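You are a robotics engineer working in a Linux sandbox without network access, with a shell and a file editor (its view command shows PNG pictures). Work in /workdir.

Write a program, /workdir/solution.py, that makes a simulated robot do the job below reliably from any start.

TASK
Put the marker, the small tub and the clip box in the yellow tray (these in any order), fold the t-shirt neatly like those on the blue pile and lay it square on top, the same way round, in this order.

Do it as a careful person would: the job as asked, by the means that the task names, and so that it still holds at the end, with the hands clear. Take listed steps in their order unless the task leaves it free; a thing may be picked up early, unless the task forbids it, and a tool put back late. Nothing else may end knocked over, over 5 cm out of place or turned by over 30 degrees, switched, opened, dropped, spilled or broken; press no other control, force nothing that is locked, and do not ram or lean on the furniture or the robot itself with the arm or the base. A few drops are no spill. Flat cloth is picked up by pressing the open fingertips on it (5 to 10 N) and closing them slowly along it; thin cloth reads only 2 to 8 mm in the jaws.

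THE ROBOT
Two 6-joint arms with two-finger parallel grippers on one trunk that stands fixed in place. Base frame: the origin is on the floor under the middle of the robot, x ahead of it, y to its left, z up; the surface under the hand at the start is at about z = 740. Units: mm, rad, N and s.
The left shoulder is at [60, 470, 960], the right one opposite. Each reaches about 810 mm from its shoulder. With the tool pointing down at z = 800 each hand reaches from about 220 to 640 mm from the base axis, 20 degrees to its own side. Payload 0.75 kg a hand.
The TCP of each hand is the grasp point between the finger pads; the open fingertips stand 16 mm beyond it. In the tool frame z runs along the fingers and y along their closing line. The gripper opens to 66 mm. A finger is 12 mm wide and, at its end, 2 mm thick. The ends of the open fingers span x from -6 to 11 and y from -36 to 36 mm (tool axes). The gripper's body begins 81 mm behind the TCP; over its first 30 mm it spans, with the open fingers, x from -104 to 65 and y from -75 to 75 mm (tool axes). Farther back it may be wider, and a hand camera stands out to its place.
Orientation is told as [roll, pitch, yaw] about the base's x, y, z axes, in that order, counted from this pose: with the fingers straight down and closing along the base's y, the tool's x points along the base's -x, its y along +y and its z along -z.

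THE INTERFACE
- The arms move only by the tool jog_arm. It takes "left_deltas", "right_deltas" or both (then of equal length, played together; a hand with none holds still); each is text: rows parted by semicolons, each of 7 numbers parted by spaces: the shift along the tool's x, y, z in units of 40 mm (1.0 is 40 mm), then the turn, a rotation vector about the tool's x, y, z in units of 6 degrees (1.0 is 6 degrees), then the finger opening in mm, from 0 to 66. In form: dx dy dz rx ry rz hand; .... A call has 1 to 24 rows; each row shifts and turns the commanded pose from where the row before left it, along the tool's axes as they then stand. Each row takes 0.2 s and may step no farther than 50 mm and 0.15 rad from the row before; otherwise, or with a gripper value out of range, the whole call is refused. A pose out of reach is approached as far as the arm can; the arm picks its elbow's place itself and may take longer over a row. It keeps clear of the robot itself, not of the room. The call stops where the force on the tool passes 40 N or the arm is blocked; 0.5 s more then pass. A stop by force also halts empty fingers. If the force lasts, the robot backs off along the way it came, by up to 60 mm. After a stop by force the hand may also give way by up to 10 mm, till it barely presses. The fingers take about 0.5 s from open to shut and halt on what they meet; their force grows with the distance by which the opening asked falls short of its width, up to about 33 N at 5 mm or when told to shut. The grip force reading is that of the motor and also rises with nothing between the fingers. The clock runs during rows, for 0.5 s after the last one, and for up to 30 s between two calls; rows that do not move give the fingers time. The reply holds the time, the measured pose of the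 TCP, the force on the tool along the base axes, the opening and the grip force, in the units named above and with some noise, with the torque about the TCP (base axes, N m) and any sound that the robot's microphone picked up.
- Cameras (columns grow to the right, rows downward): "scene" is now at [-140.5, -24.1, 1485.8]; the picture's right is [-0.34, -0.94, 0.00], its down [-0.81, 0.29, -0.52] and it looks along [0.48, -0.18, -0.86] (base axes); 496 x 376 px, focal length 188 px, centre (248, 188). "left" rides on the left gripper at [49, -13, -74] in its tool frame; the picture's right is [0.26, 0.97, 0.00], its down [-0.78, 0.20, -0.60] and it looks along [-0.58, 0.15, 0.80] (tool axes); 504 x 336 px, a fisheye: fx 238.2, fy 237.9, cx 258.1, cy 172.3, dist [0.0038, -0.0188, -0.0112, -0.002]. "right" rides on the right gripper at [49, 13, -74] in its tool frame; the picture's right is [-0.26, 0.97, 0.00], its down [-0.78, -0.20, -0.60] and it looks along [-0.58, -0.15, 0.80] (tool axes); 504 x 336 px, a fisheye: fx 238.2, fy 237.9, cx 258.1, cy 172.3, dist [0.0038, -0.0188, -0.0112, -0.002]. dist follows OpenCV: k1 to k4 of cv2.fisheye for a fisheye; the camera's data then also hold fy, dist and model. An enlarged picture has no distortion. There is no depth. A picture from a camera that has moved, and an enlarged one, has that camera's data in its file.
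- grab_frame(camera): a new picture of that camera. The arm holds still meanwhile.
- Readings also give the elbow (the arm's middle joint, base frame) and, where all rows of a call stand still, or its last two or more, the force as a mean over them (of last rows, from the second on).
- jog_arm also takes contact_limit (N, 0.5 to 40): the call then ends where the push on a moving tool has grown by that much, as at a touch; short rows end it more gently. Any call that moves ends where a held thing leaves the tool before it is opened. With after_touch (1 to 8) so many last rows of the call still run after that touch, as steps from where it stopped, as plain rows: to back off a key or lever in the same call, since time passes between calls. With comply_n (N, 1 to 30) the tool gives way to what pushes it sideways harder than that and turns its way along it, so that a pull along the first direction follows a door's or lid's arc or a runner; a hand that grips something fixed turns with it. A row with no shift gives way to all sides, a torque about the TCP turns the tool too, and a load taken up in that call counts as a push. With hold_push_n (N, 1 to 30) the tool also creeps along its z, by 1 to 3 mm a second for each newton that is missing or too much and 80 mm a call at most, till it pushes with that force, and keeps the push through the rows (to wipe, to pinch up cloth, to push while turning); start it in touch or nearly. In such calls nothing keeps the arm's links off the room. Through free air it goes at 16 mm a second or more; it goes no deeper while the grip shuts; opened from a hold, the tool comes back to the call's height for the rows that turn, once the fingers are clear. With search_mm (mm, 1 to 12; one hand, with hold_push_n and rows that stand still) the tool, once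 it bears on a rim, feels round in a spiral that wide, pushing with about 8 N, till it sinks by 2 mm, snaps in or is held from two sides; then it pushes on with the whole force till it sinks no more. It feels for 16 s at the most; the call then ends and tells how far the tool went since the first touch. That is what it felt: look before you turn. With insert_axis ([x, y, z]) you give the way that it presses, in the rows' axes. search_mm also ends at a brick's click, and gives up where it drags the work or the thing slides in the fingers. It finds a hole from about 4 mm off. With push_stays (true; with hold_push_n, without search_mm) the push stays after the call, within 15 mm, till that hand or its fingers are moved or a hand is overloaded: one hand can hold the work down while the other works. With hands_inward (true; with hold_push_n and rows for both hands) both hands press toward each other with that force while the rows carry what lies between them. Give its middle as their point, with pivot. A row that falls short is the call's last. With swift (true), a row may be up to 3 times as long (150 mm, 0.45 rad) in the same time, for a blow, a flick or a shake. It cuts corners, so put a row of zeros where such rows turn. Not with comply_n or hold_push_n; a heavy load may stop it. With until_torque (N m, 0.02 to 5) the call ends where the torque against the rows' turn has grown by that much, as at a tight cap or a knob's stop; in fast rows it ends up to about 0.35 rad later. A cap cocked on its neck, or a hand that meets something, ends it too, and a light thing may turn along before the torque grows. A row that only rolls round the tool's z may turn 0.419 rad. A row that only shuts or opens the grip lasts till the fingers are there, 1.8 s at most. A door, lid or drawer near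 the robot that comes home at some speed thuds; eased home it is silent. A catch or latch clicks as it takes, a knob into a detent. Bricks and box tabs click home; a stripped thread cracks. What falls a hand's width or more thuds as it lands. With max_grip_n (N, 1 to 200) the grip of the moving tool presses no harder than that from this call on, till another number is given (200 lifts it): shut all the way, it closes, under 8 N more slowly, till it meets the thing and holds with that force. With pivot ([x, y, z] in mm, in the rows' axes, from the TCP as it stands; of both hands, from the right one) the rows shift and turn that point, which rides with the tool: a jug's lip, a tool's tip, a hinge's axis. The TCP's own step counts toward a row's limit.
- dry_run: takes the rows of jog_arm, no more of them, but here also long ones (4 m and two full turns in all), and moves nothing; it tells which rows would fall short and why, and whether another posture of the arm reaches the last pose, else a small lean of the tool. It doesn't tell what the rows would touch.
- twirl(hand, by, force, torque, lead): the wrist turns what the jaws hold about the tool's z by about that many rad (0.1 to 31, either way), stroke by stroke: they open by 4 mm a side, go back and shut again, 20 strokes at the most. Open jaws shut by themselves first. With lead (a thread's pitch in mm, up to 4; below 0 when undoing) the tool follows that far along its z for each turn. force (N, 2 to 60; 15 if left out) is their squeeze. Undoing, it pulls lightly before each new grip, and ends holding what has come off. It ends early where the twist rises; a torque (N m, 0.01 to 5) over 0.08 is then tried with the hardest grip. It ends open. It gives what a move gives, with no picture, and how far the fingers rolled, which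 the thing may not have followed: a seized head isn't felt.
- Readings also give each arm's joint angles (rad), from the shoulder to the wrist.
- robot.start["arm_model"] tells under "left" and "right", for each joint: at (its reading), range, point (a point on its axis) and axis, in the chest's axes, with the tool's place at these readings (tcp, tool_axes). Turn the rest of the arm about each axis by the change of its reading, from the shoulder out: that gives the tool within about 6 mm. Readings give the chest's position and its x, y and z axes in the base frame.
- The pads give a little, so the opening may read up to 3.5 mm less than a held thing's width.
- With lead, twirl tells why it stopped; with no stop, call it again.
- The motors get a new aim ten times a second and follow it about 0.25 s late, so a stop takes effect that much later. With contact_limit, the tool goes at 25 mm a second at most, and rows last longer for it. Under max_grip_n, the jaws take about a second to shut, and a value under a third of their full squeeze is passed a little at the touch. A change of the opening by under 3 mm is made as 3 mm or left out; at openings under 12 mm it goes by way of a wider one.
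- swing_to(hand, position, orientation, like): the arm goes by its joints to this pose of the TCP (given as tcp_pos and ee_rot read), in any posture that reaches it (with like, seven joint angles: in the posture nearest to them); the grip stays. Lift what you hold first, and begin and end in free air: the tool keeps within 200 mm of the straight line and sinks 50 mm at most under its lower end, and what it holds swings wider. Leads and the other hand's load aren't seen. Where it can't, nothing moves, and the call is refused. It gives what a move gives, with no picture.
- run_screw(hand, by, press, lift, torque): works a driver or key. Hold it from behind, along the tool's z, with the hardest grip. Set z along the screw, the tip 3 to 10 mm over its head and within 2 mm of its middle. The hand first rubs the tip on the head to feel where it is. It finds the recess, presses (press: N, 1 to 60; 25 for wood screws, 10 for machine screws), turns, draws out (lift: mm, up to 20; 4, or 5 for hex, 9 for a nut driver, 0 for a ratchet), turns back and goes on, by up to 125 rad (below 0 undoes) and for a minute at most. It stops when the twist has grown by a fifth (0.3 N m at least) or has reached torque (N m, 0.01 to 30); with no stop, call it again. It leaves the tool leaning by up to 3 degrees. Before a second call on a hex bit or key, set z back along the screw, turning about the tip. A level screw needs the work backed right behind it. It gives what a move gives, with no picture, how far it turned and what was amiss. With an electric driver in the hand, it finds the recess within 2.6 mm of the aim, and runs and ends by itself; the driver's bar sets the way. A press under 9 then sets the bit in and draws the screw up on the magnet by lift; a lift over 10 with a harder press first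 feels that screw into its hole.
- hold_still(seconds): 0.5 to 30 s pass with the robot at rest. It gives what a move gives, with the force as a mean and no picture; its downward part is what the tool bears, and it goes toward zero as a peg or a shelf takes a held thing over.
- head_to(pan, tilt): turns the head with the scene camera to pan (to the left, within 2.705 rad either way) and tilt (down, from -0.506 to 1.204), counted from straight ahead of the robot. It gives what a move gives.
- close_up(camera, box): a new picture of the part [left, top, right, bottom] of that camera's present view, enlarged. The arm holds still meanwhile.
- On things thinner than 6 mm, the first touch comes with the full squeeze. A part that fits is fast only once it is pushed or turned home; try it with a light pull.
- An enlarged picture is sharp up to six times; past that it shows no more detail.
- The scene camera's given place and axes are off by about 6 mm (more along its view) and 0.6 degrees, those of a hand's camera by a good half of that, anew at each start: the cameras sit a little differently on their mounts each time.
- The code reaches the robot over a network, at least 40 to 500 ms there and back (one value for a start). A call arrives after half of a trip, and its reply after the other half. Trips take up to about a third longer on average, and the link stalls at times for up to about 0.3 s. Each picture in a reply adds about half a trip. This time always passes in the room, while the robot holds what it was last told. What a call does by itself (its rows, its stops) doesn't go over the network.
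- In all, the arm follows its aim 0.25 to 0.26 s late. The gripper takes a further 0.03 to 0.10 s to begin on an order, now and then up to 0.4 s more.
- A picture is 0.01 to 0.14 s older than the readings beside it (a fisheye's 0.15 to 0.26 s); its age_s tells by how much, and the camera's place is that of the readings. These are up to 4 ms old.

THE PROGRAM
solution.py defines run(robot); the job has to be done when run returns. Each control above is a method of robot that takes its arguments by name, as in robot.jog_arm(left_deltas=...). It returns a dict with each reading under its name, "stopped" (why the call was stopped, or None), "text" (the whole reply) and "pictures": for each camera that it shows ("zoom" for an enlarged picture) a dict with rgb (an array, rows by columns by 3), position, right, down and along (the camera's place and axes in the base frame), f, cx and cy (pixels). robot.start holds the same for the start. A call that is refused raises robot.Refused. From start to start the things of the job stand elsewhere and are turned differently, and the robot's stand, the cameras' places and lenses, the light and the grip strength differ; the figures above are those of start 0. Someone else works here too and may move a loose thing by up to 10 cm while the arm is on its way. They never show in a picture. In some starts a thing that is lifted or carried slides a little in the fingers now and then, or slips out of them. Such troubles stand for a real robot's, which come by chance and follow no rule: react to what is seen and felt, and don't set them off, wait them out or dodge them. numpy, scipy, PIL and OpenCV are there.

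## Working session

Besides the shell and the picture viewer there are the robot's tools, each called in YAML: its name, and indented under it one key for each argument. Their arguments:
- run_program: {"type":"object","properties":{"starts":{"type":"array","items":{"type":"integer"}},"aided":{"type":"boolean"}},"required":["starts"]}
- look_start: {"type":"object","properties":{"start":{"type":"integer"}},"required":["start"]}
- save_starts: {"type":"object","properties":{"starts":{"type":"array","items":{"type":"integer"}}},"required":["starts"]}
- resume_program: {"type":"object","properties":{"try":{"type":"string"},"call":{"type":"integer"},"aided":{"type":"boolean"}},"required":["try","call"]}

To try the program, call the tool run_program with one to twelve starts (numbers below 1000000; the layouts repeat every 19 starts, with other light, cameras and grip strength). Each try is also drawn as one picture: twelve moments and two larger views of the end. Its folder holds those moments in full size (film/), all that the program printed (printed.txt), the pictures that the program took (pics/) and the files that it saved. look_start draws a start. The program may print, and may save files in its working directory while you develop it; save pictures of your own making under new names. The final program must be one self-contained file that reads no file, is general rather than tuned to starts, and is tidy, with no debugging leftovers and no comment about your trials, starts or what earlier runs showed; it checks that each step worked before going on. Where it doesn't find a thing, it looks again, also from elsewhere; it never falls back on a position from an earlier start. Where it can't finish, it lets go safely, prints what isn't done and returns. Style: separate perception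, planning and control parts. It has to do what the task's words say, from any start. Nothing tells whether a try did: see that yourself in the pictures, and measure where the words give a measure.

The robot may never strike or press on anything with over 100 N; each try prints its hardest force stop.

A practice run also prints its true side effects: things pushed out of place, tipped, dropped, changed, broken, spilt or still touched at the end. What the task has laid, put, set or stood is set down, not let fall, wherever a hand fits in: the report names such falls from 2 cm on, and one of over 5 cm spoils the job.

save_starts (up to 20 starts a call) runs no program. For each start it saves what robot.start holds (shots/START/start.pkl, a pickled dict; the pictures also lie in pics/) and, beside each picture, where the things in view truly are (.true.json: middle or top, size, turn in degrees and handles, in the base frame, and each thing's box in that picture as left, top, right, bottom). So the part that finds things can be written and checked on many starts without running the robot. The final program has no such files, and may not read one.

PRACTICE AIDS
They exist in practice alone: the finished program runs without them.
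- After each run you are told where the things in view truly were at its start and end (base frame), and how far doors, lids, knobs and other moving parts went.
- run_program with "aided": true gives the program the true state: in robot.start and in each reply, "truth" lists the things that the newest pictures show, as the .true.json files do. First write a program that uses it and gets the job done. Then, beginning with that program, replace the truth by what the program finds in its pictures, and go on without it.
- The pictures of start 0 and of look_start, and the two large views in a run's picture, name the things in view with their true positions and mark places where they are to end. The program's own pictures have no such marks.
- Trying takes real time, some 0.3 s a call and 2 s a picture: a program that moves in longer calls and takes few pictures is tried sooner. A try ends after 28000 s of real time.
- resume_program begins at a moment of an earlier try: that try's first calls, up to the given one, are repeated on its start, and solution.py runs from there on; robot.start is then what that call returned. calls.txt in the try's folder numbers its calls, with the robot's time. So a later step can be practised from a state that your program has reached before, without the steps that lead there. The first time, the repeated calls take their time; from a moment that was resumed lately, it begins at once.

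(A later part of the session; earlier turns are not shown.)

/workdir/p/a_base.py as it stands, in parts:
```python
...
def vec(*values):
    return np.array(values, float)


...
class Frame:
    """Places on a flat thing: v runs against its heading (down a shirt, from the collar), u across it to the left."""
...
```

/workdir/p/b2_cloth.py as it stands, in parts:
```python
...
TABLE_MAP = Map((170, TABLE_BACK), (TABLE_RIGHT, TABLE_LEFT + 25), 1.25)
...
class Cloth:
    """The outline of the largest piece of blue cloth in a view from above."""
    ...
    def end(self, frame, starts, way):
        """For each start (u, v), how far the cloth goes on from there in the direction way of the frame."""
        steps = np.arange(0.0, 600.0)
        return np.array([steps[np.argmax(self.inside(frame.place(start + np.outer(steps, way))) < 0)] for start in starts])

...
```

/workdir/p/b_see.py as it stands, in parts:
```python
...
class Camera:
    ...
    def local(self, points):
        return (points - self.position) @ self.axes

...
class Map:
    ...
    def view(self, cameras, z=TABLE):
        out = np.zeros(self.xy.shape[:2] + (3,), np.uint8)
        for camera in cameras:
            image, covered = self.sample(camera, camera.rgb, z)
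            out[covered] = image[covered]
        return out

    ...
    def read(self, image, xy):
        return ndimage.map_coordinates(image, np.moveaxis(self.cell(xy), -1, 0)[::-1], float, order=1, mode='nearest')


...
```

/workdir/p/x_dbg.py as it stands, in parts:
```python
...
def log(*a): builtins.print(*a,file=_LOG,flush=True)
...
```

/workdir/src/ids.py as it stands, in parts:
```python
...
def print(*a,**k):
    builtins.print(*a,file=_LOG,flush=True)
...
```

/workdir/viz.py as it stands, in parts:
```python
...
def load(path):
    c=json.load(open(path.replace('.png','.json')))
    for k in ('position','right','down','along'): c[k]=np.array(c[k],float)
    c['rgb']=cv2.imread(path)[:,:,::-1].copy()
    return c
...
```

View /workdir/tmp/b.png

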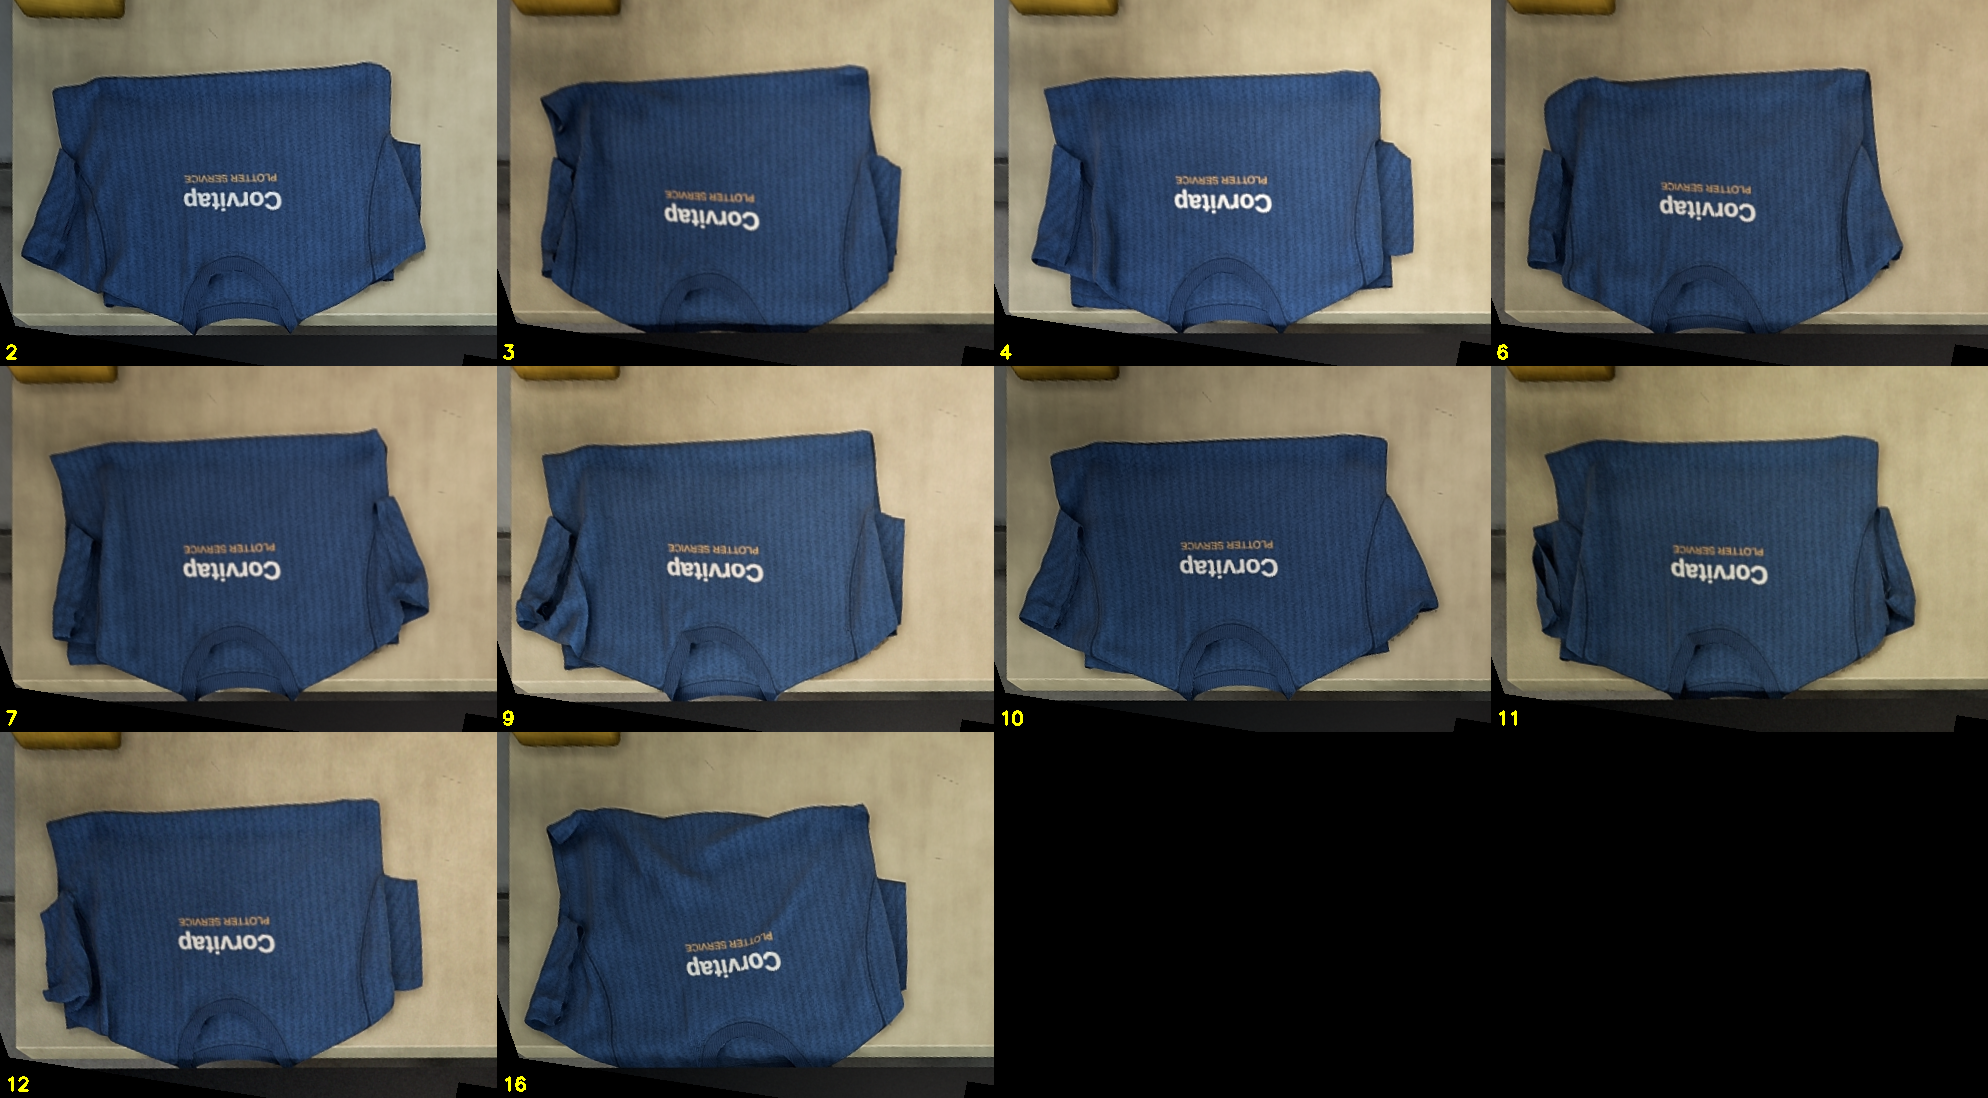

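```bash
cd /workdir; cat > tmp/skew.py <<'E'
import sys; sys.path.insert(0,'.')
from meas import *
run=sys.argv[1]
ds=sorted(glob.glob(f'runs/{run}*'),key=lambda d:int(re.findall(r'start(\d+)',d)[0]))
def ascam(l):
    c=object.__new__(Camera); c.__dict__.update(l['cam']); return c
U=[-230,-200,-150,-100,-50,0,50,100,150,200,225]
print(U)
for d in ds:
    s=re.findall(r'start(\d+)',d)[0]
    T=open(d+'/log.txt').read()
    m=re.findall(r'=> see_folded \(F\((-?\d+),(-?\d+);([-\d.]+)\), ([\d.]+)',T)
    if not m: continue
    x,y,a,fold=map(float,m[0]); fr=Frame((x,y),a)
    F=sorted(glob.glob(d+'/m*_see.pkl'))
    L=pickle.load(open(F[2],'rb'))
    cl=Cloth(TABLE_MAP,TABLE_MAP.view([ascam(l) for l in L],752),TABLE_MAP.xy[...,1]<-300)
    print(s,a,(200+cl.end(fr,[(u,200) for u in U],(0,1))).astype(int),'sides',cl.end(fr,[(0,330)],(1,0)),cl.end(fr,[(0,330)],(-1,0)), re.findall(r'=> shake_out (.*)',T))
E
python3 tmp/skew.py 023
```

```text
[-230, -200, -150, -100, -50, 0, 50, 100, 150, 200, 225]
2 181.9 [365 374 376 375 376 378 379 380 382 385 282] sides [228.] [258.] ['F(410,437;96.2)']
3 177.0 [260 369 373 377 384 389 395 401 408 414 316] sides [222.] [249.] ['F(454,435;93.9)']
4 181.2 [366 371 374 372 373 373 374 374 375 376 275] sides [221.] [256.] ['F(403,425;98.2)']
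6 177.9 [356 373 369 374 381 385 389 394 398 400 302] sides [221.] [252.] ['F(461,462;91.0)']
7 182.1 [372 378 381 379 380 381 381 382 381 385 289] sides [221.] [251.] ['F(396,413;98.4)']
9 180.4 [360 371 371 372 374 376 378 382 384 390 297] sides [222.] [254.] ['F(428,442;95.3)']
10 182.1 [371 377 378 376 376 376 377 375 377 374 290] sides [226.] [254.] ['F(411,439;95.5)']
11 180.1 [369 378 379 376 376 377 379 380 382 382 282] sides [217.] [250.] ['F(411,423;95.7)']
12 181.7 [379 384 383 381 382 385 386 387 389 391 281] sides [218.] [254.] ['F(386,403;100.8)']
16 186.7 [421 420 407 395 396 389 380 387 382 268 200] sides [182.] [274.] ['F(440,446;94.5)']
```

View /workdir/tmp/a.png

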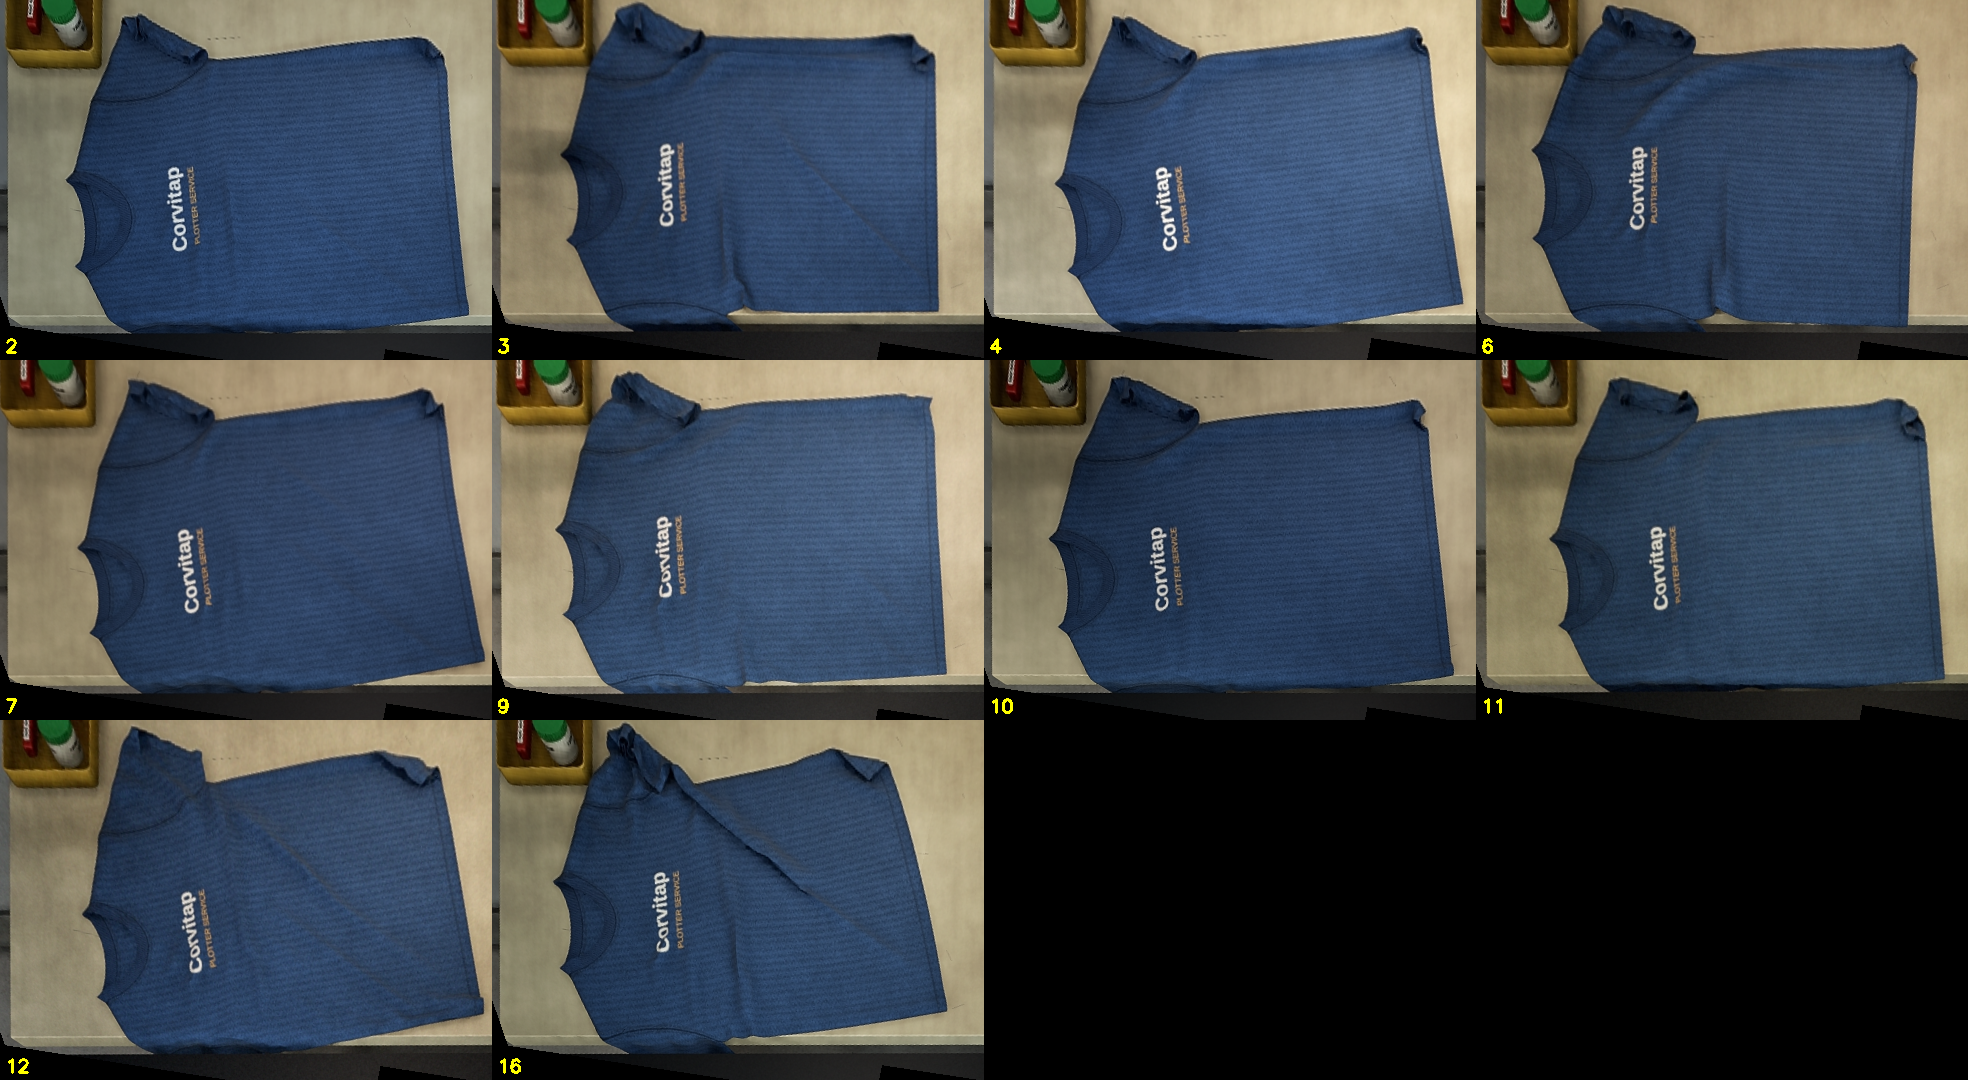

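```bash
cd /workdir; cat > tmp/hemline.py <<'E'
import sys; sys.path.insert(0,'.')
from meas import *
def ascam(l):
    c=object.__new__(Camera); c.__dict__.update(l['cam']); return c
for run in sys.argv[1:]:
  ds=sorted(glob.glob(f'runs/{run}*'),key=lambda d:int(re.findall(r'start(\d+)',d)[0]))
  for d in ds:
    s=re.findall(r'start(\d+)',d)[0]
    T=open(d+'/log.txt').read()
    m=re.findall(r'=> shake_out F\((-?\d+),(-?\d+);([-\d.]+)\)',T)
    if not m: continue
    x,y,a=map(float,m[0]); fr=Frame((x,y),a)
    F=sorted(glob.glob(d+'/m*_see.pkl'))
    L=pickle.load(open(F[1],'rb'))
    cl=Cloth(TABLE_MAP,TABLE_MAP.view([ascam(l) for l in L],744),TABLE_MAP.xy[...,1]<-450)
    U=np.arange(-140,141,20); v=400+cl.end(fr,[(u,400) for u in U],(0,1))
    k,c=np.polyfit(U,v,1)
    out='%s %s ang %.1f hem(-180,0,190) %s res %.1f far side %s'%(run,s,a,(c+k*vec(-180,0,190)).round(),np.std(v-c-k*U),cl.end(fr,[(0,w) for w in (340,400,500,580)],(-1,0)))
    m=re.findall(r'=> see_folded \(F\((-?\d+),(-?\d+);([-\d.]+)\), ([\d.]+)',T)
    if m:
        x,y,a,fold=map(float,m[0]); f2=Frame((x,y),a)
        L=pickle.load(open(F[2],'rb'))
        c2=Cloth(TABLE_MAP,TABLE_MAP.view([ascam(l) for l in L],752),TABLE_MAP.xy[...,1]<-300)
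        out+=' fold %s'%(200+c2.end(f2,[(u,200) for u in (-180,0,190)],(0,1)))
    p=re.findall(r"max_grip_n': 200, 'hold_push.*L\[ *(\d+)\. +(-?\d+)\..*R\[ *(\d+)\. +(-?\d+)\.",T)
    if len(p)>1: out+=' holds %s %s'%(fr.local(vec(*p[1][:2])).round(),fr.local(vec(*p[1][2:])).round())
    print(out)
E
python3 tmp/hemline.py 023 021
```

```text
023 2 ang 96.2 hem(-180,0,190) [679. 676. 672.] res 0.7 far side [255. 256. 260. 259.] fold [378. 378. 386.] holds [-188.  371.] [177. 351.]
023 3 ang 93.9 hem(-180,0,190) [663. 653. 644.] res 0.5 far side [257. 252. 243. 243.] fold [371. 389. 415.] holds [-183.  365.] [189. 354.]
023 4 ang 98.2 hem(-180,0,190) [673. 674. 676.] res 0.9 far side [260. 257. 254. 252.] fold [373. 373. 376.] holds [-186.  369.] [182. 355.]
023 6 ang 91.0 hem(-180,0,190) [674. 664. 654.] res 0.8 far side [235. 239. 245. 243.] fold [376. 385. 399.] holds [-191.  370.] [189. 351.]
023 7 ang 98.4 hem(-180,0,190) [663. 667. 671.] res 0.8 far side [261. 259. 259. 254.] fold [381. 381. 382.] holds [-189.  374.] [177. 354.]
023 9 ang 95.3 hem(-180,0,190) [672. 665. 658.] res 0.6 far side [262. 262. 258. 256.] fold [372. 376. 388.] holds [-190.  373.] [189. 353.]
023 10 ang 95.5 hem(-180,0,190) [675. 677. 679.] res 0.6 far side [255. 257. 255. 252.] fold [379. 376. 377.] holds [-188.  366.] [173. 356.]
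023 11 ang 95.7 hem(-180,0,190) [670. 666. 663.] res 0.6 far side [256. 257. 255. 255.] fold [380. 377. 383.] holds [-189.  373.] [175. 353.]
023 12 ang 100.8 hem(-180,0,190) [663. 660. 657.] res 0.4 far side [260. 260. 260. 250.] fold [385. 385. 390.] holds [-189.  377.] [184. 356.]
023 16 ang 94.5 hem(-180,0,190) [618. 644. 672.] res 1.4 far side [238. 245. 270. 245.] fold [416. 389. 271.] holds [-186.  368.] [188. 354.]
021 0 ang 93.9 hem(-180,0,190) [675. 671. 667.] res 0.4 far side [260. 261. 259. 258.] fold [375. 376. 385.] holds [-190.  371.] [184. 352.]
021 2 ang 96.2 hem(-180,0,190) [675. 677. 679.] res 0.5 far side [253. 257. 254. 250.] fold [377. 372. 374.] holds [-193.  373.] [173. 347.]
021 3 ang 92.9 hem(-180,0,190) [653. 647. 641.] res 0.5 far side [261. 260. 259. 254.] fold [403. 399. 412.] holds [-182.  365.] [189. 351.]
021 4 ang 93.4 hem(-180,0,190) [664. 666. 669.] res 0.6 far side [240. 238. 245. 255.] fold [385. 380. 388.] holds [-187.  370.] [188. 353.]
021 6 ang 97.6 hem(-180,0,190) [672. 675. 679.] res 0.9 far side [255. 254. 253. 252.] fold [380. 369. 376.] holds [-191.  374.] [176. 353.]
021 7 ang 95.5 hem(-180,0,190) [647. 654. 661.] res 0.6 far side [251. 253. 262. 270.] fold [406. 395. 399.] holds [-188.  369.] [189. 354.]
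021 9 ang 95.7 hem(-180,0,190) [673. 671. 669.] res 0.4 far side [262. 259. 256. 253.] fold [373. 372. 380.] holds [-187.  368.] [181. 353.]
021 10 ang 93.6 hem(-180,0,190) [657. 662. 667.] res 0.6 far side [260. 257. 254. 264.] fold [384. 385. 397.] holds [-187.  368.] [183. 355.]
021 11 ang 92.5 hem(-180,0,190) [665. 663. 662.] res 0.5 far side [252. 251. 243. 242.] fold [379. 380. 393.] holds [-190.  372.] [187. 354.]
021 12 ang 97.3 hem(-180,0,190) [669. 664. 658.] res 0.7 far side [259. 258. 254. 252.] fold [379. 380. 390.] holds [-191.  372.] [171. 349.]
021 13 ang 96.1 hem(-180,0,190) [674. 676. 679.] res 0.7 far side [254. 255. 254. 253.] fold [376. 370. 366.] holds [-188.  371.] [171. 351.]
021 16 ang 92.3 hem(-180,0,190) [670. 660. 649.] res 0.8 far side [250. 254. 248. 243.] fold [369. 379. 398.] holds [-188.  372.] [190. 351.]
```

```bash
cd /workdir; for s in 0 2 3 4 6 7 9 10 11 12 13 16; do echo "== $s"; awk '/Pile.put_back/{f=1} /Tidying.find/{if(f)exit} f' runs/021_start$s/log.txt | grep "PILE\|=> find\|force\|stop\|!!\|reach\|block" | sed 's/ a\[[^]]*\]//' | cut -c1-210; done
```

```text
== 0
=> find F(420,-152;-18.0)
PILE [([422.0, -155.0, 769.0], -19.0), ([437.0, -154.0, 749.0], -21.0)]
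=> find F(420,-262;12.6)
PILE [([421.0, -258.0, 769.0], 13.0), ([438.0, -253.0, 749.0], 11.0)]
=> find F(487,-579;10.4)
PILE []
=> find F(495,-744;-4.3)
PILE []
== 2
=> find F(423,-152;-15.9)
PILE [([427.0, -154.0, 769.0], -18.0), ([441.0, -146.0, 749.0], -20.0)]
=> find F(421,-268;15.8)
PILE [([424.0, -267.0, 769.0], 15.0), ([436.0, -258.0, 749.0], 13.0)]
=> find F(505,-574;15.0)
PILE []
=> find F(528,-733;-0.7)
PILE []
== 3
=> find F(426,-155;-16.2)
PILE [([426.0, -158.0, 769.0], -17.0), ([441.0, -151.0, 749.0], -19.0)]
=> find F(449,-267;8.7)
PILE [([449.0, -265.0, 769.0], 7.0), ([463.0, -252.0, 749.0], 4.0)]
=> find F(540,-562;20.5)
PILE []
=> find F(584,-717;15.0)
PILE []
== 4
=> find F(427,-149;-15.9)
PILE [([426.0, -149.0, 769.0], -16.0), ([441.0, -143.0, 749.0], -19.0)]
=> find F(436,-268;19.5)
PILE [([436.0, -262.0, 769.0], 19.0), ([447.0, -257.0, 749.0], 16.0)]
=> find F(530,-571;16.3)
PILE []
=> find F(566,-738;10.0)
PILE []
== 6
=> find F(428,-159;-17.5)
PILE [([429.0, -159.0, 769.0], -18.0), ([444.0, -151.0, 749.0], -20.0)]
=> find F(450,-274;7.9)
PILE [([451.0, -273.0, 769.0], 8.0), ([467.0, -262.0, 749.0], 6.0)]
=> find F(566,-576;22.5)
PILE []
=> find F(607,-748;15.0)
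PILE []
== 7
=> find F(427,-153;-16.0)
PILE [([429.0, -154.0, 769.0], -16.0), ([444.0, -148.0, 749.0], -19.0)]
=> find F(425,-270;12.8)
PILE [([426.0, -265.0, 769.0], 14.0), ([439.0, -256.0, 749.0], 12.0)]
=> find F(489,-595;10.2)
PILE []
=> find F(493,-758;-7.2)
PILE []
!! Pile put_back Failure('the pile is not back in its place')
== 9
=> find F(426,-153;-13.4)
PILE [([427.0, -150.0, 769.0], -16.0), ([442.0, -144.0, 749.0], -19.0)]
  #216 t=324.0 r=2439 n=14 {} L[ 311. -115.  748.] e[0. 0. 0.] F[  5. -11.   2.] w65.8 stopped in row 14 (left hand): the force on the tool passed its limit at 40 N (the readings are from after the stop); the c
=> find F(439,-250;11.6)
PILE [([439.0, -241.0, 769.0], 12.0), ([452.0, -229.0, 749.0], 9.0)]
=> find F(503,-562;11.5)
PILE []
=> find F(508,-710;-12.0)
PILE []
== 10
=> find F(438,-156;-12.7)
PILE [([440.0, -155.0, 769.0], -13.0), ([455.0, -152.0, 749.0], -15.0)]
=> find F(448,-264;17.5)
PILE [([449.0, -261.0, 769.0], 21.0), ([460.0, -258.0, 749.0], 19.0)]
  #230 t=384.5 r=2652 n=20 {} R[ 484. -348.  746.] e[0. 0. 0.] F[ 0. -3.  1.] w65.9 stopped in row 18 (right hand): the force on the tool passed its limit at 40 N (the readings are from after the stop); the com
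=> find F(539,-494;17.4)
PILE []
=> find F(579,-722;-17.2)
PILE []
== 11
=> find F(433,-159;-14.7)
PILE [([432.0, -158.0, 769.0], -15.0), ([447.0, -155.0, 749.0], -17.0)]
=> find F(434,-265;18.4)
PILE [([433.0, -259.0, 769.0], 17.0), ([447.0, -253.0, 749.0], 14.0)]
=> find F(574,-565;26.8)
PILE []
=> find F(621,-717;-2.0)
PILE []
== 12
=> find F(432,-157;-15.3)
PILE [([435.0, -155.0, 769.0], -16.0), ([450.0, -149.0, 749.0], -19.0)]
=> find F(437,-265;17.1)
PILE [([438.0, -255.0, 769.0], 18.0), ([450.0, -248.0, 749.0], 15.0)]
  #248 t=442.9 r=2740 n=20 {} R[ 465. -358.  745.] e[0. 0. 0.] F[-3. -6.  7.] w65.5 stopped in row 17 (right hand): the force on the tool passed its limit at 40 N (the readings are from after the stop); the com
=> find F(520,-510;18.0)
PILE []
=> find F(577,-751;4.4)
PILE []
!! Pile put_back Failure('the pile is not back in its place')
== 13
=> find F(428,-152;-15.4)
PILE [([427.0, -150.0, 769.0], -16.0), ([440.0, -156.0, 749.0], -18.0)]
=> find F(447,-281;12.5)
PILE [([446.0, -277.0, 769.0], 12.0), ([462.0, -275.0, 749.0], 10.0)]
=> find F(506,-582;13.7)
PILE []
=> find F(509,-754;13.5)
PILE []
== 16
=> find F(424,-145;-16.4)
PILE [([426.0, -146.0, 769.0], -17.0), ([440.0, -144.0, 749.0], -19.0)]
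=> find F(428,-262;18.8)
PILE [([429.0, -263.0, 769.0], 17.0), ([443.0, -260.0, 749.0], 15.0)]
=> find F(531,-566;20.4)
PILE []
=> find F(583,-728;18.2)
PILE []
```

```bash
cd /workdir; for s in 9 10 12 7; do echo "== $s"; grep -m1 "=> find F.*-7[0-9][0-9];" runs/021_start$s/log.txt; awk '/Pile.put_back/{f=1} /Tidying.find/{if(f)exit} f' runs/021_start$s/log.txt | grep -v PILE | cut -c1-330; done | head -120; cat runs/021_start12/printed.txt | tail -30 | cut -c1-400
```

```text
== 9
=> find F(531,-718;-16.3)
## Pile.put_back () call 210 t 314.5 real 2393
## Pile.find ([ 425.9 -152.8]) call 210 t 314.5 real 2393
=> find F(426,-153;-13.4)
## Pile.push (left, (F(342,14;-13.4), F(331,-12;-9.5), F(322,-38;-5.6), F(315,-65;-1.7), F(309,-92;2.2), F(306,-120;6.1), F(304,-147;10.0))) call 211 t 314.5 real 2393
  #212 t=317.1 r=2395 n=5 {'swift': True} L[349.  69. 917.] e[-5.  7. -3.] a[ 1. -0.  0.] F[-3.  2.  0.] w66.1 
  #213 t=318.4 r=2396 n=3 {} L[348.  58. 784.] e[-3.  3. -1.] a[ 0. -0. -0.] F[-4.  3.  1.] w66.1 
  #214 t=319.4 r=2397 n=1 {} L[353.  54. 783.] e[ 1. -1. -2.] a[-0. -1. -0.] F[-3.  4.  1.] w66.1 
  #215 t=320.5 r=2398 n=2 {} L[353.  53. 749.] e[ 1. -0. -1.] a[ 0. -0. -0.] F[-3.  4.  3.] w66.1 
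  #216 t=324.0 r=2439 n=14 {} L[ 311. -115.  748.] e[0. 0. 0.] a[0. 0. 0.] F[  5. -11.   2.] w65.8 stopped in row 14 (left hand): the force on the tool passed its limit at 40 N (the readings are from after the stop); the commanded pose is now the measured one
  #217 t=325.8 r=2442 n=5 {} L[301. -66. 918.] e[ -3.   5. -10.] a[ 2.  1. -1.] F[ 0. -1. -3.] w66.1 
=> push None
## Pile.find ([ 447.4 -267.3]) call 217 t 325.8 real 2442
  #218 t=327.6 r=2444 n=5 {'swift': True} L[344. 475. 978.] e[ 4. -5. -2.] a[-1.  1. -1.] F[ 1.  1. -3.] w66.1 
=> find F(439,-250;11.6)
## Pile.push (right, (F(411,-109;11.6), F(422,-159;11.6), F(432,-210;11.5), F(442,-260;11.4), F(452,-310;11.3), F(462,-360;11.2), F(472,-411;11.1))) call 219 t 327.6 real 2445
  #220 t=329.9 r=2447 n=5 {'swift': True} R[397. -68. 914.] e[-4. -7. -6.] a[0. 1. 0.] F[-4. -7. -2.] w66.1 
  #221 t=331.2 r=2448 n=3 {} R[396. -72. 781.] e[-7. -3. -4.] a[0. 0. 0.] F[-4. -6.  1.] w66.1 
  #222 t=332.1 r=2449 n=1 {} R[403. -67. 781.] e[ 0.  1. -4.] a[0. 0. 0.] F[-6. -8.  0.] w66.1 
  #223 t=333.0 r=2450 n=1 {} R[404. -68. 782.] e[ 1. -0. -3.] a[-0.  0.  0.] F[ 2.  2. -0.] w66.1 
  #224 t=334.1 r=2451 n=2 {} R[404. -68. 755.] e[1. 2. 5.] a[-0.  0. -0.] F[-0.  1.  2.] w66.1 
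  #225 t=335.1 r=2452 n=1 {} R[404. -70. 749.] e[ 1.  0. -1.] a[-0. -0. -0.] F[2. 2. 1.] w66.1 
  #226 t=339.8 r=2526 n=20 {} R[ 472. -399.  745.] e[ 0. 10. -5.] a[ 1. -0.  1.] F[2. 4. 5.] w66.1 
  #227 t=341.5 r=2537 n=5 {} R[ 465. -366.  910.] e[  2.  -1. -20.] a[-1.  2. -0.] F[ 0. -0. -2.] w66.1 
=> push None
## Pile.find ([ 498.2 -551.3]) call 227 t 341.5 real 2537
  #228 t=343.4 r=2539 n=5 {'swift': True} R[ 141. -720. 1070.] e[11. -0.  0.] a[ 1. -0.  0.] F[-1.  3. -3.] w66.1 
=> find F(503,-562;11.5)
## Pile.push (right, (F(519,-412;11.5), F(541,-439;6.8), F(561,-467;2.2), F(578,-496;-2.4), F(593,-527;-7.0), F(605,-559;-11.7), F(615,-592;-16.3))) call 229 t 343.4 real 2539
  #230 t=345.7 r=2541 n=6 {'swift': True} R[ 512. -369.  920.] e[ 3. -5. -0.] a[1. 0. 0.] F[-3. -1. -1.] w66.1 
  #231 t=347.0 r=2542 n=3 {} R[ 514. -369.  786.] e[3. 2. 1.] a[ 0. -0. -0.] F[0. 1. 1.] w66.1 
  #232 t=348.1 r=2543 n=2 {} R[ 513. -370.  749.] e[ 2.  3. -1.] a[ 1. -1. -0.] F[ 2. -0.  1.] w66.1 
  #233 t=349.0 r=2544 n=1 {} R[ 512. -373.  749.] e[ 1.  1. -1.] a[ 0. -0. -0.] F[ 1. -0.  1.] w66.1 
  #234 t=352.5 r=2593 n=14 {} R[ 617. -580.  746.] e[ 1. 10. -4.] a[0. 1. 1.] F[-8.  4.  2.] w65.8 
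  #235 t=354.3 r=2607 n=5 {} R[ 629. -547.  900.] e[  1.  -0. -30.] a[-0.  3.  0.] F[ 1. -0. -3.] w66.1 
=> push None
## Pile.find ([ 530.8 -716.6]) call 235 t 354.3 real 2607
  #236 t=356.2 r=2609 n=5 {'swift': True} R[ 141. -728. 1060.] e[ 11.  -8. -10.] a[1. 1. 0.] F[-2. -1. -2.] w66.1 
=> find F(508,-710;-12.0)
=> put_back None
## Tidying.slide (F(366,181;-3.6)) call 238 t 356.2 real 2610
== 10
=> find F(610,-733;-10.3)
## Pile.put_back () call 214 t 356.8 real 2531
## Pile.find ([ 438.1 -156.4]) call 214 t 356.8 real 2531
=> find F(438,-156;-12.7)
## Pile.push (left, (F(348,11;-12.7), F(338,-15;-9.0), F(330,-40;-5.2), F(324,-67;-1.4), F(319,-93;2.4), F(316,-120;6.2), F(315,-147;10.0))) call 215 t 356.8 real 2532
  #216 t=360.0 r=2533 n=5 {'swift': True} L[354.  68. 911.] e[-5.  9. -9.] a[1. 0. 1.] F[-3.  2.  1.] w65.9 
  #217 t=361.6 r=2535 n=3 {} L[351.  60. 783.] e[-6.  9. -2.] a[ 0. -0.  0.] F[-3.  4.  1.] w65.9 
  #218 t=362.7 r=2535 n=1 {} L[358.  51. 785.] e[ 0. -1. -0.] a[-0. -0. -0.] F[-4.  4.  1.] w65.9 
  #219 t=363.9 r=2536 n=2 {} L[358.  45. 751.] e[ 2. -4.  1.] a[-0. -0. -0.] F[-4.  5.  1.] w65.9 
  #220 t=365.0 r=2537 n=1 {} L[356.  48. 748.] e[-0. -2. -2.] a[ 0.  0. -0.] F[ 2. -1.  1.] w65.9 
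  #221 t=368.7 r=2580 n=14 {} L[ 314. -144.  748.] e[-1.  2. -2.] a[1. 0. 0.] F[-5. 10.  1.] w65.9 
  #222 t=370.6 r=2591 n=5 {} L[ 305. -105.  905.] e[ -2.  -4. -25.] a[ 2.  1. -0.] F[ 1.  0. -3.] w65.9 
=> push None
## Pile.find ([ 462.9 -266.6]) call 222 t 370.6 real 2591
  #223 t=372.5 r=2593 n=5 {'swift': True} L[343. 467. 969.] e[  3. -13. -11.] a[-1.  2. -1.] F[ 0.  0. -3.] w65.9 
=> find F(448,-264;17.5)
## Pile.push (right, (F(401,-129;17.5), F(418,-181;17.8), F(434,-232;18.0), F(451,-284;18.3), F(469,-336;18.6), F(486,-387;18.8), F(504,-439;19.1))) call 224 t 372.5 real 2594
  #225 t=375.2 r=2596 n=5 {'swift': True} R[385. -82. 949.] e[-1. -1. 29.] a[ 2. -0.  1.] F[-5. -7. -1.] w65.9 
  #226 t=376.7 r=2597 n=3 {} R[389. -80. 819.] e[ 0.  8. 34.] a[ 2. -1.  0.] F[1. 2. 1.] w65.9 
  #227 t=377.8 r=2597 n=1 {} R[387. -88. 787.] e[-1.  1.  2.] a[-0.  0.  0.] F[-3. -5.  2.] w65.9 
  #228 t=379.0 r=2599 n=2 {} R[387. -88. 750.] e[-2.  2.  0.] a[-0.  0.  0.] F[-5. -5.  2.] w65.9 
  #229 t=380.1 r=2599 n=1 {} R[390. -89. 749.] e[ 1.  1. -1.] a[-0.  0. -0.] F[-1. -3.  2.] w65.9 
  #230 t=384.5 r=2652 n=20 {} R[ 484. -348.  746.] e[0. 0. 0.] a[0. 0. 0.] F[ 0. -3.  1.] w65.9 stopped in row 18 (right hand): the force on the tool passed its limit at 40 N (the readings are from after the stop); the commanded pose is now the measured one
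  #231 t=386.4 r=2665 n=5 {} R[ 469. -305.  918.] e[-1.  1. -8.] a[-1.  1. -0.] F[ 0. -1. -2.] w65.9 
=> push None
## Pile.find ([ 554.7 -572.4]) call 231 t 386.4 real 2665
  #232 t=388.4 r=2667 n=5 {'swift': True} R[ 131. -712. 1064.] e[ 1.  8. -6.] a[ 0. -1.  1.] F[-1.  2. -2.] w65.9 
=> find F(539,-494;17.4)
## Pile.push (right, (F(512,-353;17.4), F(543,-388;12.8), F(571,-425;8.2), F(596,-464;3.6), F(618,-506;-1.0), F(636,-549;-5.7), F(651,-593;-10.3))) call 233 t 388.4 real 2668
  #234 t=391.2 r=2670 n=6 {'swift': True} R[ 494. -309.  917.] e[-3. -4. -3.] a[0. 0. 0.] F[-4. -3. -0.] w65.9 
  #235 t=392.6 r=2671 n=3 {} R[ 499. -308.  790.] e[-0.  5.  5.] a[ 0. -0.  0.] F[0. 0. 1.] w65.9 
  #236 t=393.7 r=2672 n=1 {} R[ 500. -313.  786.] e[ 0. -0.  1.] a[-0. -0. -0.] F[1. 2. 1.] w65.9 
  #237 t=395.0 r=2677 n=2 {} R[ 499. -314.  753.] e[-1.  0.  3.] a[-0. -0. -0.] F[-1. -2.  2.] w65.9 
  #238 t=399.9 r=2737 n=20 {} R[ 658. -574.  765.] e[ 6. 17. 15.] a[ 0. -0.  1.] F[-8.  6. 12.] w65.9 
  #239 t=401.9 r=2749 n=5 {} R[ 656. -553.  908.] e[ -3.  -6. -22.] a[ 0.  2. -1.] F[ 6. -0. -1.] w65.9 
=> push None
## Pile.find ([ 609.6 -730.8]) call 239 t 401.9 real 2749
  #240 t=403.9 r=2750 n=5 {'swift': True} R[ 133. -725. 1055.] e[  3.  -5. -15.] a[ 1.  0. -0.] F[-2. -1. -2.] w65.9 
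=> find F(579,-722;-17.2)
=> put_back None
## Tidying.slide (F(352,156;1.3)) call 242 t 403.9 real 2752
== 12
=> find F(619,-742;5.3)
## Pile.put_back () call 233 t 414.4 real 2644
## Pile.find ([ 432.4 -156.6]) call 233 t 414.4 real 2644
=> find F(432,-157;-15.3)
## Pile.push (left, (F(349,14;-15.3), F(339,-10;-11.5), F(329,-36;-7.7), F(322,-62;-3.9), F(316,-88;-0.1), F(312,-115;3.6), F(310,-142;7.4))) call 234 t 414.4 real 2644
  #235 t=418.2 r=2646 n=5 {'swift': True} L[362.  69. 938.] e[-1.  7. 18.] a[-1. -1.  1.] F[-3.  3.  0.] w65.8 
  #236 t=419.9 r=2647 n=3 {} L[364.  55. 805.] e[ 4.  0. 20.] a[-1. -1.  0.] F[-5.  4.  2.] w65.8 
  #237 t=421.1 r=2648 n=1 {} L[362.  54. 784.] e[ 2. -1. -1.] a[ 0. -0.  0.] F[-4.  3.  1.] w65.8 
  #238 t=422.5 r=2649 n=2 {} L[363.  50. 750.] e[ 3. -2.  0.] a[-0. -0.  0.] F[-3.  4.  2.] w65.8 
  #239 t=423.7 r=2649 n=1 {} L[361.  51. 748.] e[ 1. -2. -2.] a[-0. -0.  0.] F[ 2. -1.  0.] w65.8 
  #240 t=427.5 r=2681 n=14 {} L[ 313. -139.  756.] e[3. 1. 6.] a[ 0. -1.  0.] F[-3.  9.  3.] w65.8 
  #241 t=429.4 r=2688 n=5 {} L[296. -91. 904.] e[ -7.   4. -26.] a[ 2.  0. -0.] F[ 0. -0. -2.] w65.8 
=> push None
## Pile.find ([ 452.1 -267.5]) call 241 t 429.4 real 2688
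  #242 t=431.4 r=2689 n=5 {'swift': True} L[327. 474. 953.] e[-13.  -6. -27.] a[-1.  1. -1.] F[ 1.  1. -2.] w65.8 
=> find F(437,-265;17.1)
## Pile.push (right, (F(386,-131;17.1), F(403,-185;17.7), F(421,-239;18.4), F(440,-293;19.0), F(459,-347;19.6), F(478,-400;20.2), F(499,-453;20.9))) call 243 t 431.4 real 2690
  #244 t=434.4 r=2692 n=5 {'swift': True} R[371. -85. 916.] e[-0. -2. -4.] a[-1.  1.  0.] F[-4. -5. -1.] w65.5 
  #245 t=436.0 r=2693 n=3 {} R[370. -91. 786.] e[-4.  0.  1.] a[-0.  0.  0.] F[0. 0. 1.] w65.5 
  #246 t=437.4 r=2694 n=2 {} R[371. -92. 751.] e[-3.  0.  1.] a[-1.  0.  0.] F[-1.  0.  1.] w65.5 
  #247 t=438.6 r=2695 n=1 {} R[375. -93. 749.] e[ 1. -1. -1.] a[0. 0. 0.] F[1. 1. 1.] w65.5 
  #248 t=442.9 r=2740 n=20 {} R[ 465. -358.  745.] e[0. 0. 0.] a[0. 0. 0.] F[-3. -6.  7.] w65.5 stopped in row 17 (right hand): the force on the tool passed its limit at 40 N (the readings are from after the stop); the commanded pose is now the measured one
  #249 t=444.9 r=2743 n=5 {} R[ 446. -311.  915.] e[-3.  5. -9.] a[-1.  1.  0.] F[ 0.  0. -2.] w65.5 
=> push None
## Pile.find ([ 558.5 -583.5]) call 249 t 444.9 real 2743
  #250 t=447.1 r=2745 n=5 {'swift': True} R[ 133. -715. 1063.] e[ 3.  5. -7.] a[ 1. -1.  1.] F[-3.  2. -2.] w65.5 
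=> find F(520,-510;18.0)
## Pile.push (right, (F(470,-376;18.0), F(495,-411;15.9), F(519,-447;13.8), F(541,-484;11.7), F(562,-522;9.5), F(581,-561;7.4), F(599,-600;5.3))) call 251 t 447.1 real 2747
  #252 t=450.1 r=2749 n=6 {'swift': True} R[ 451. -322.  928.] e[-4.  6.  8.] a[1. 0. 1.] F[-3. -2. -0.] w65.5 
  #253 t=451.7 r=2750 n=3 {} R[ 457. -325.  796.] e[-1. 11. 11.] a[ 1. -1.  1.] F[1. 1. 1.] w65.5 
  #254 t=452.9 r=2751 n=1 {} R[ 458. -336.  783.] e[ 1. -0. -2.] a[0. 0. 0.] F[-0. -1.  2.] w65.5 
  #255 t=454.2 r=2752 n=2 {} R[ 458. -338.  748.] e[-0. -1. -2.] a[-0.  0.  0.] F[-2. -0.  1.] w65.5 
  #256 t=458.1 r=2789 n=14 {} R[ 603. -587.  745.] e[ 4. 11. -5.] a[0. 0. 0.] F[-8.  3.  4.] w65.5 
  #257 t=460.1 r=2795 n=5 {} R[ 595. -557.  901.] e[ -0.  -4. -29.] a[-0.  3. -0.] F[ 0. -0. -2.] w65.5 
=> push None
Not done: the pile is not where it stood (the pile is not back in its place).
```

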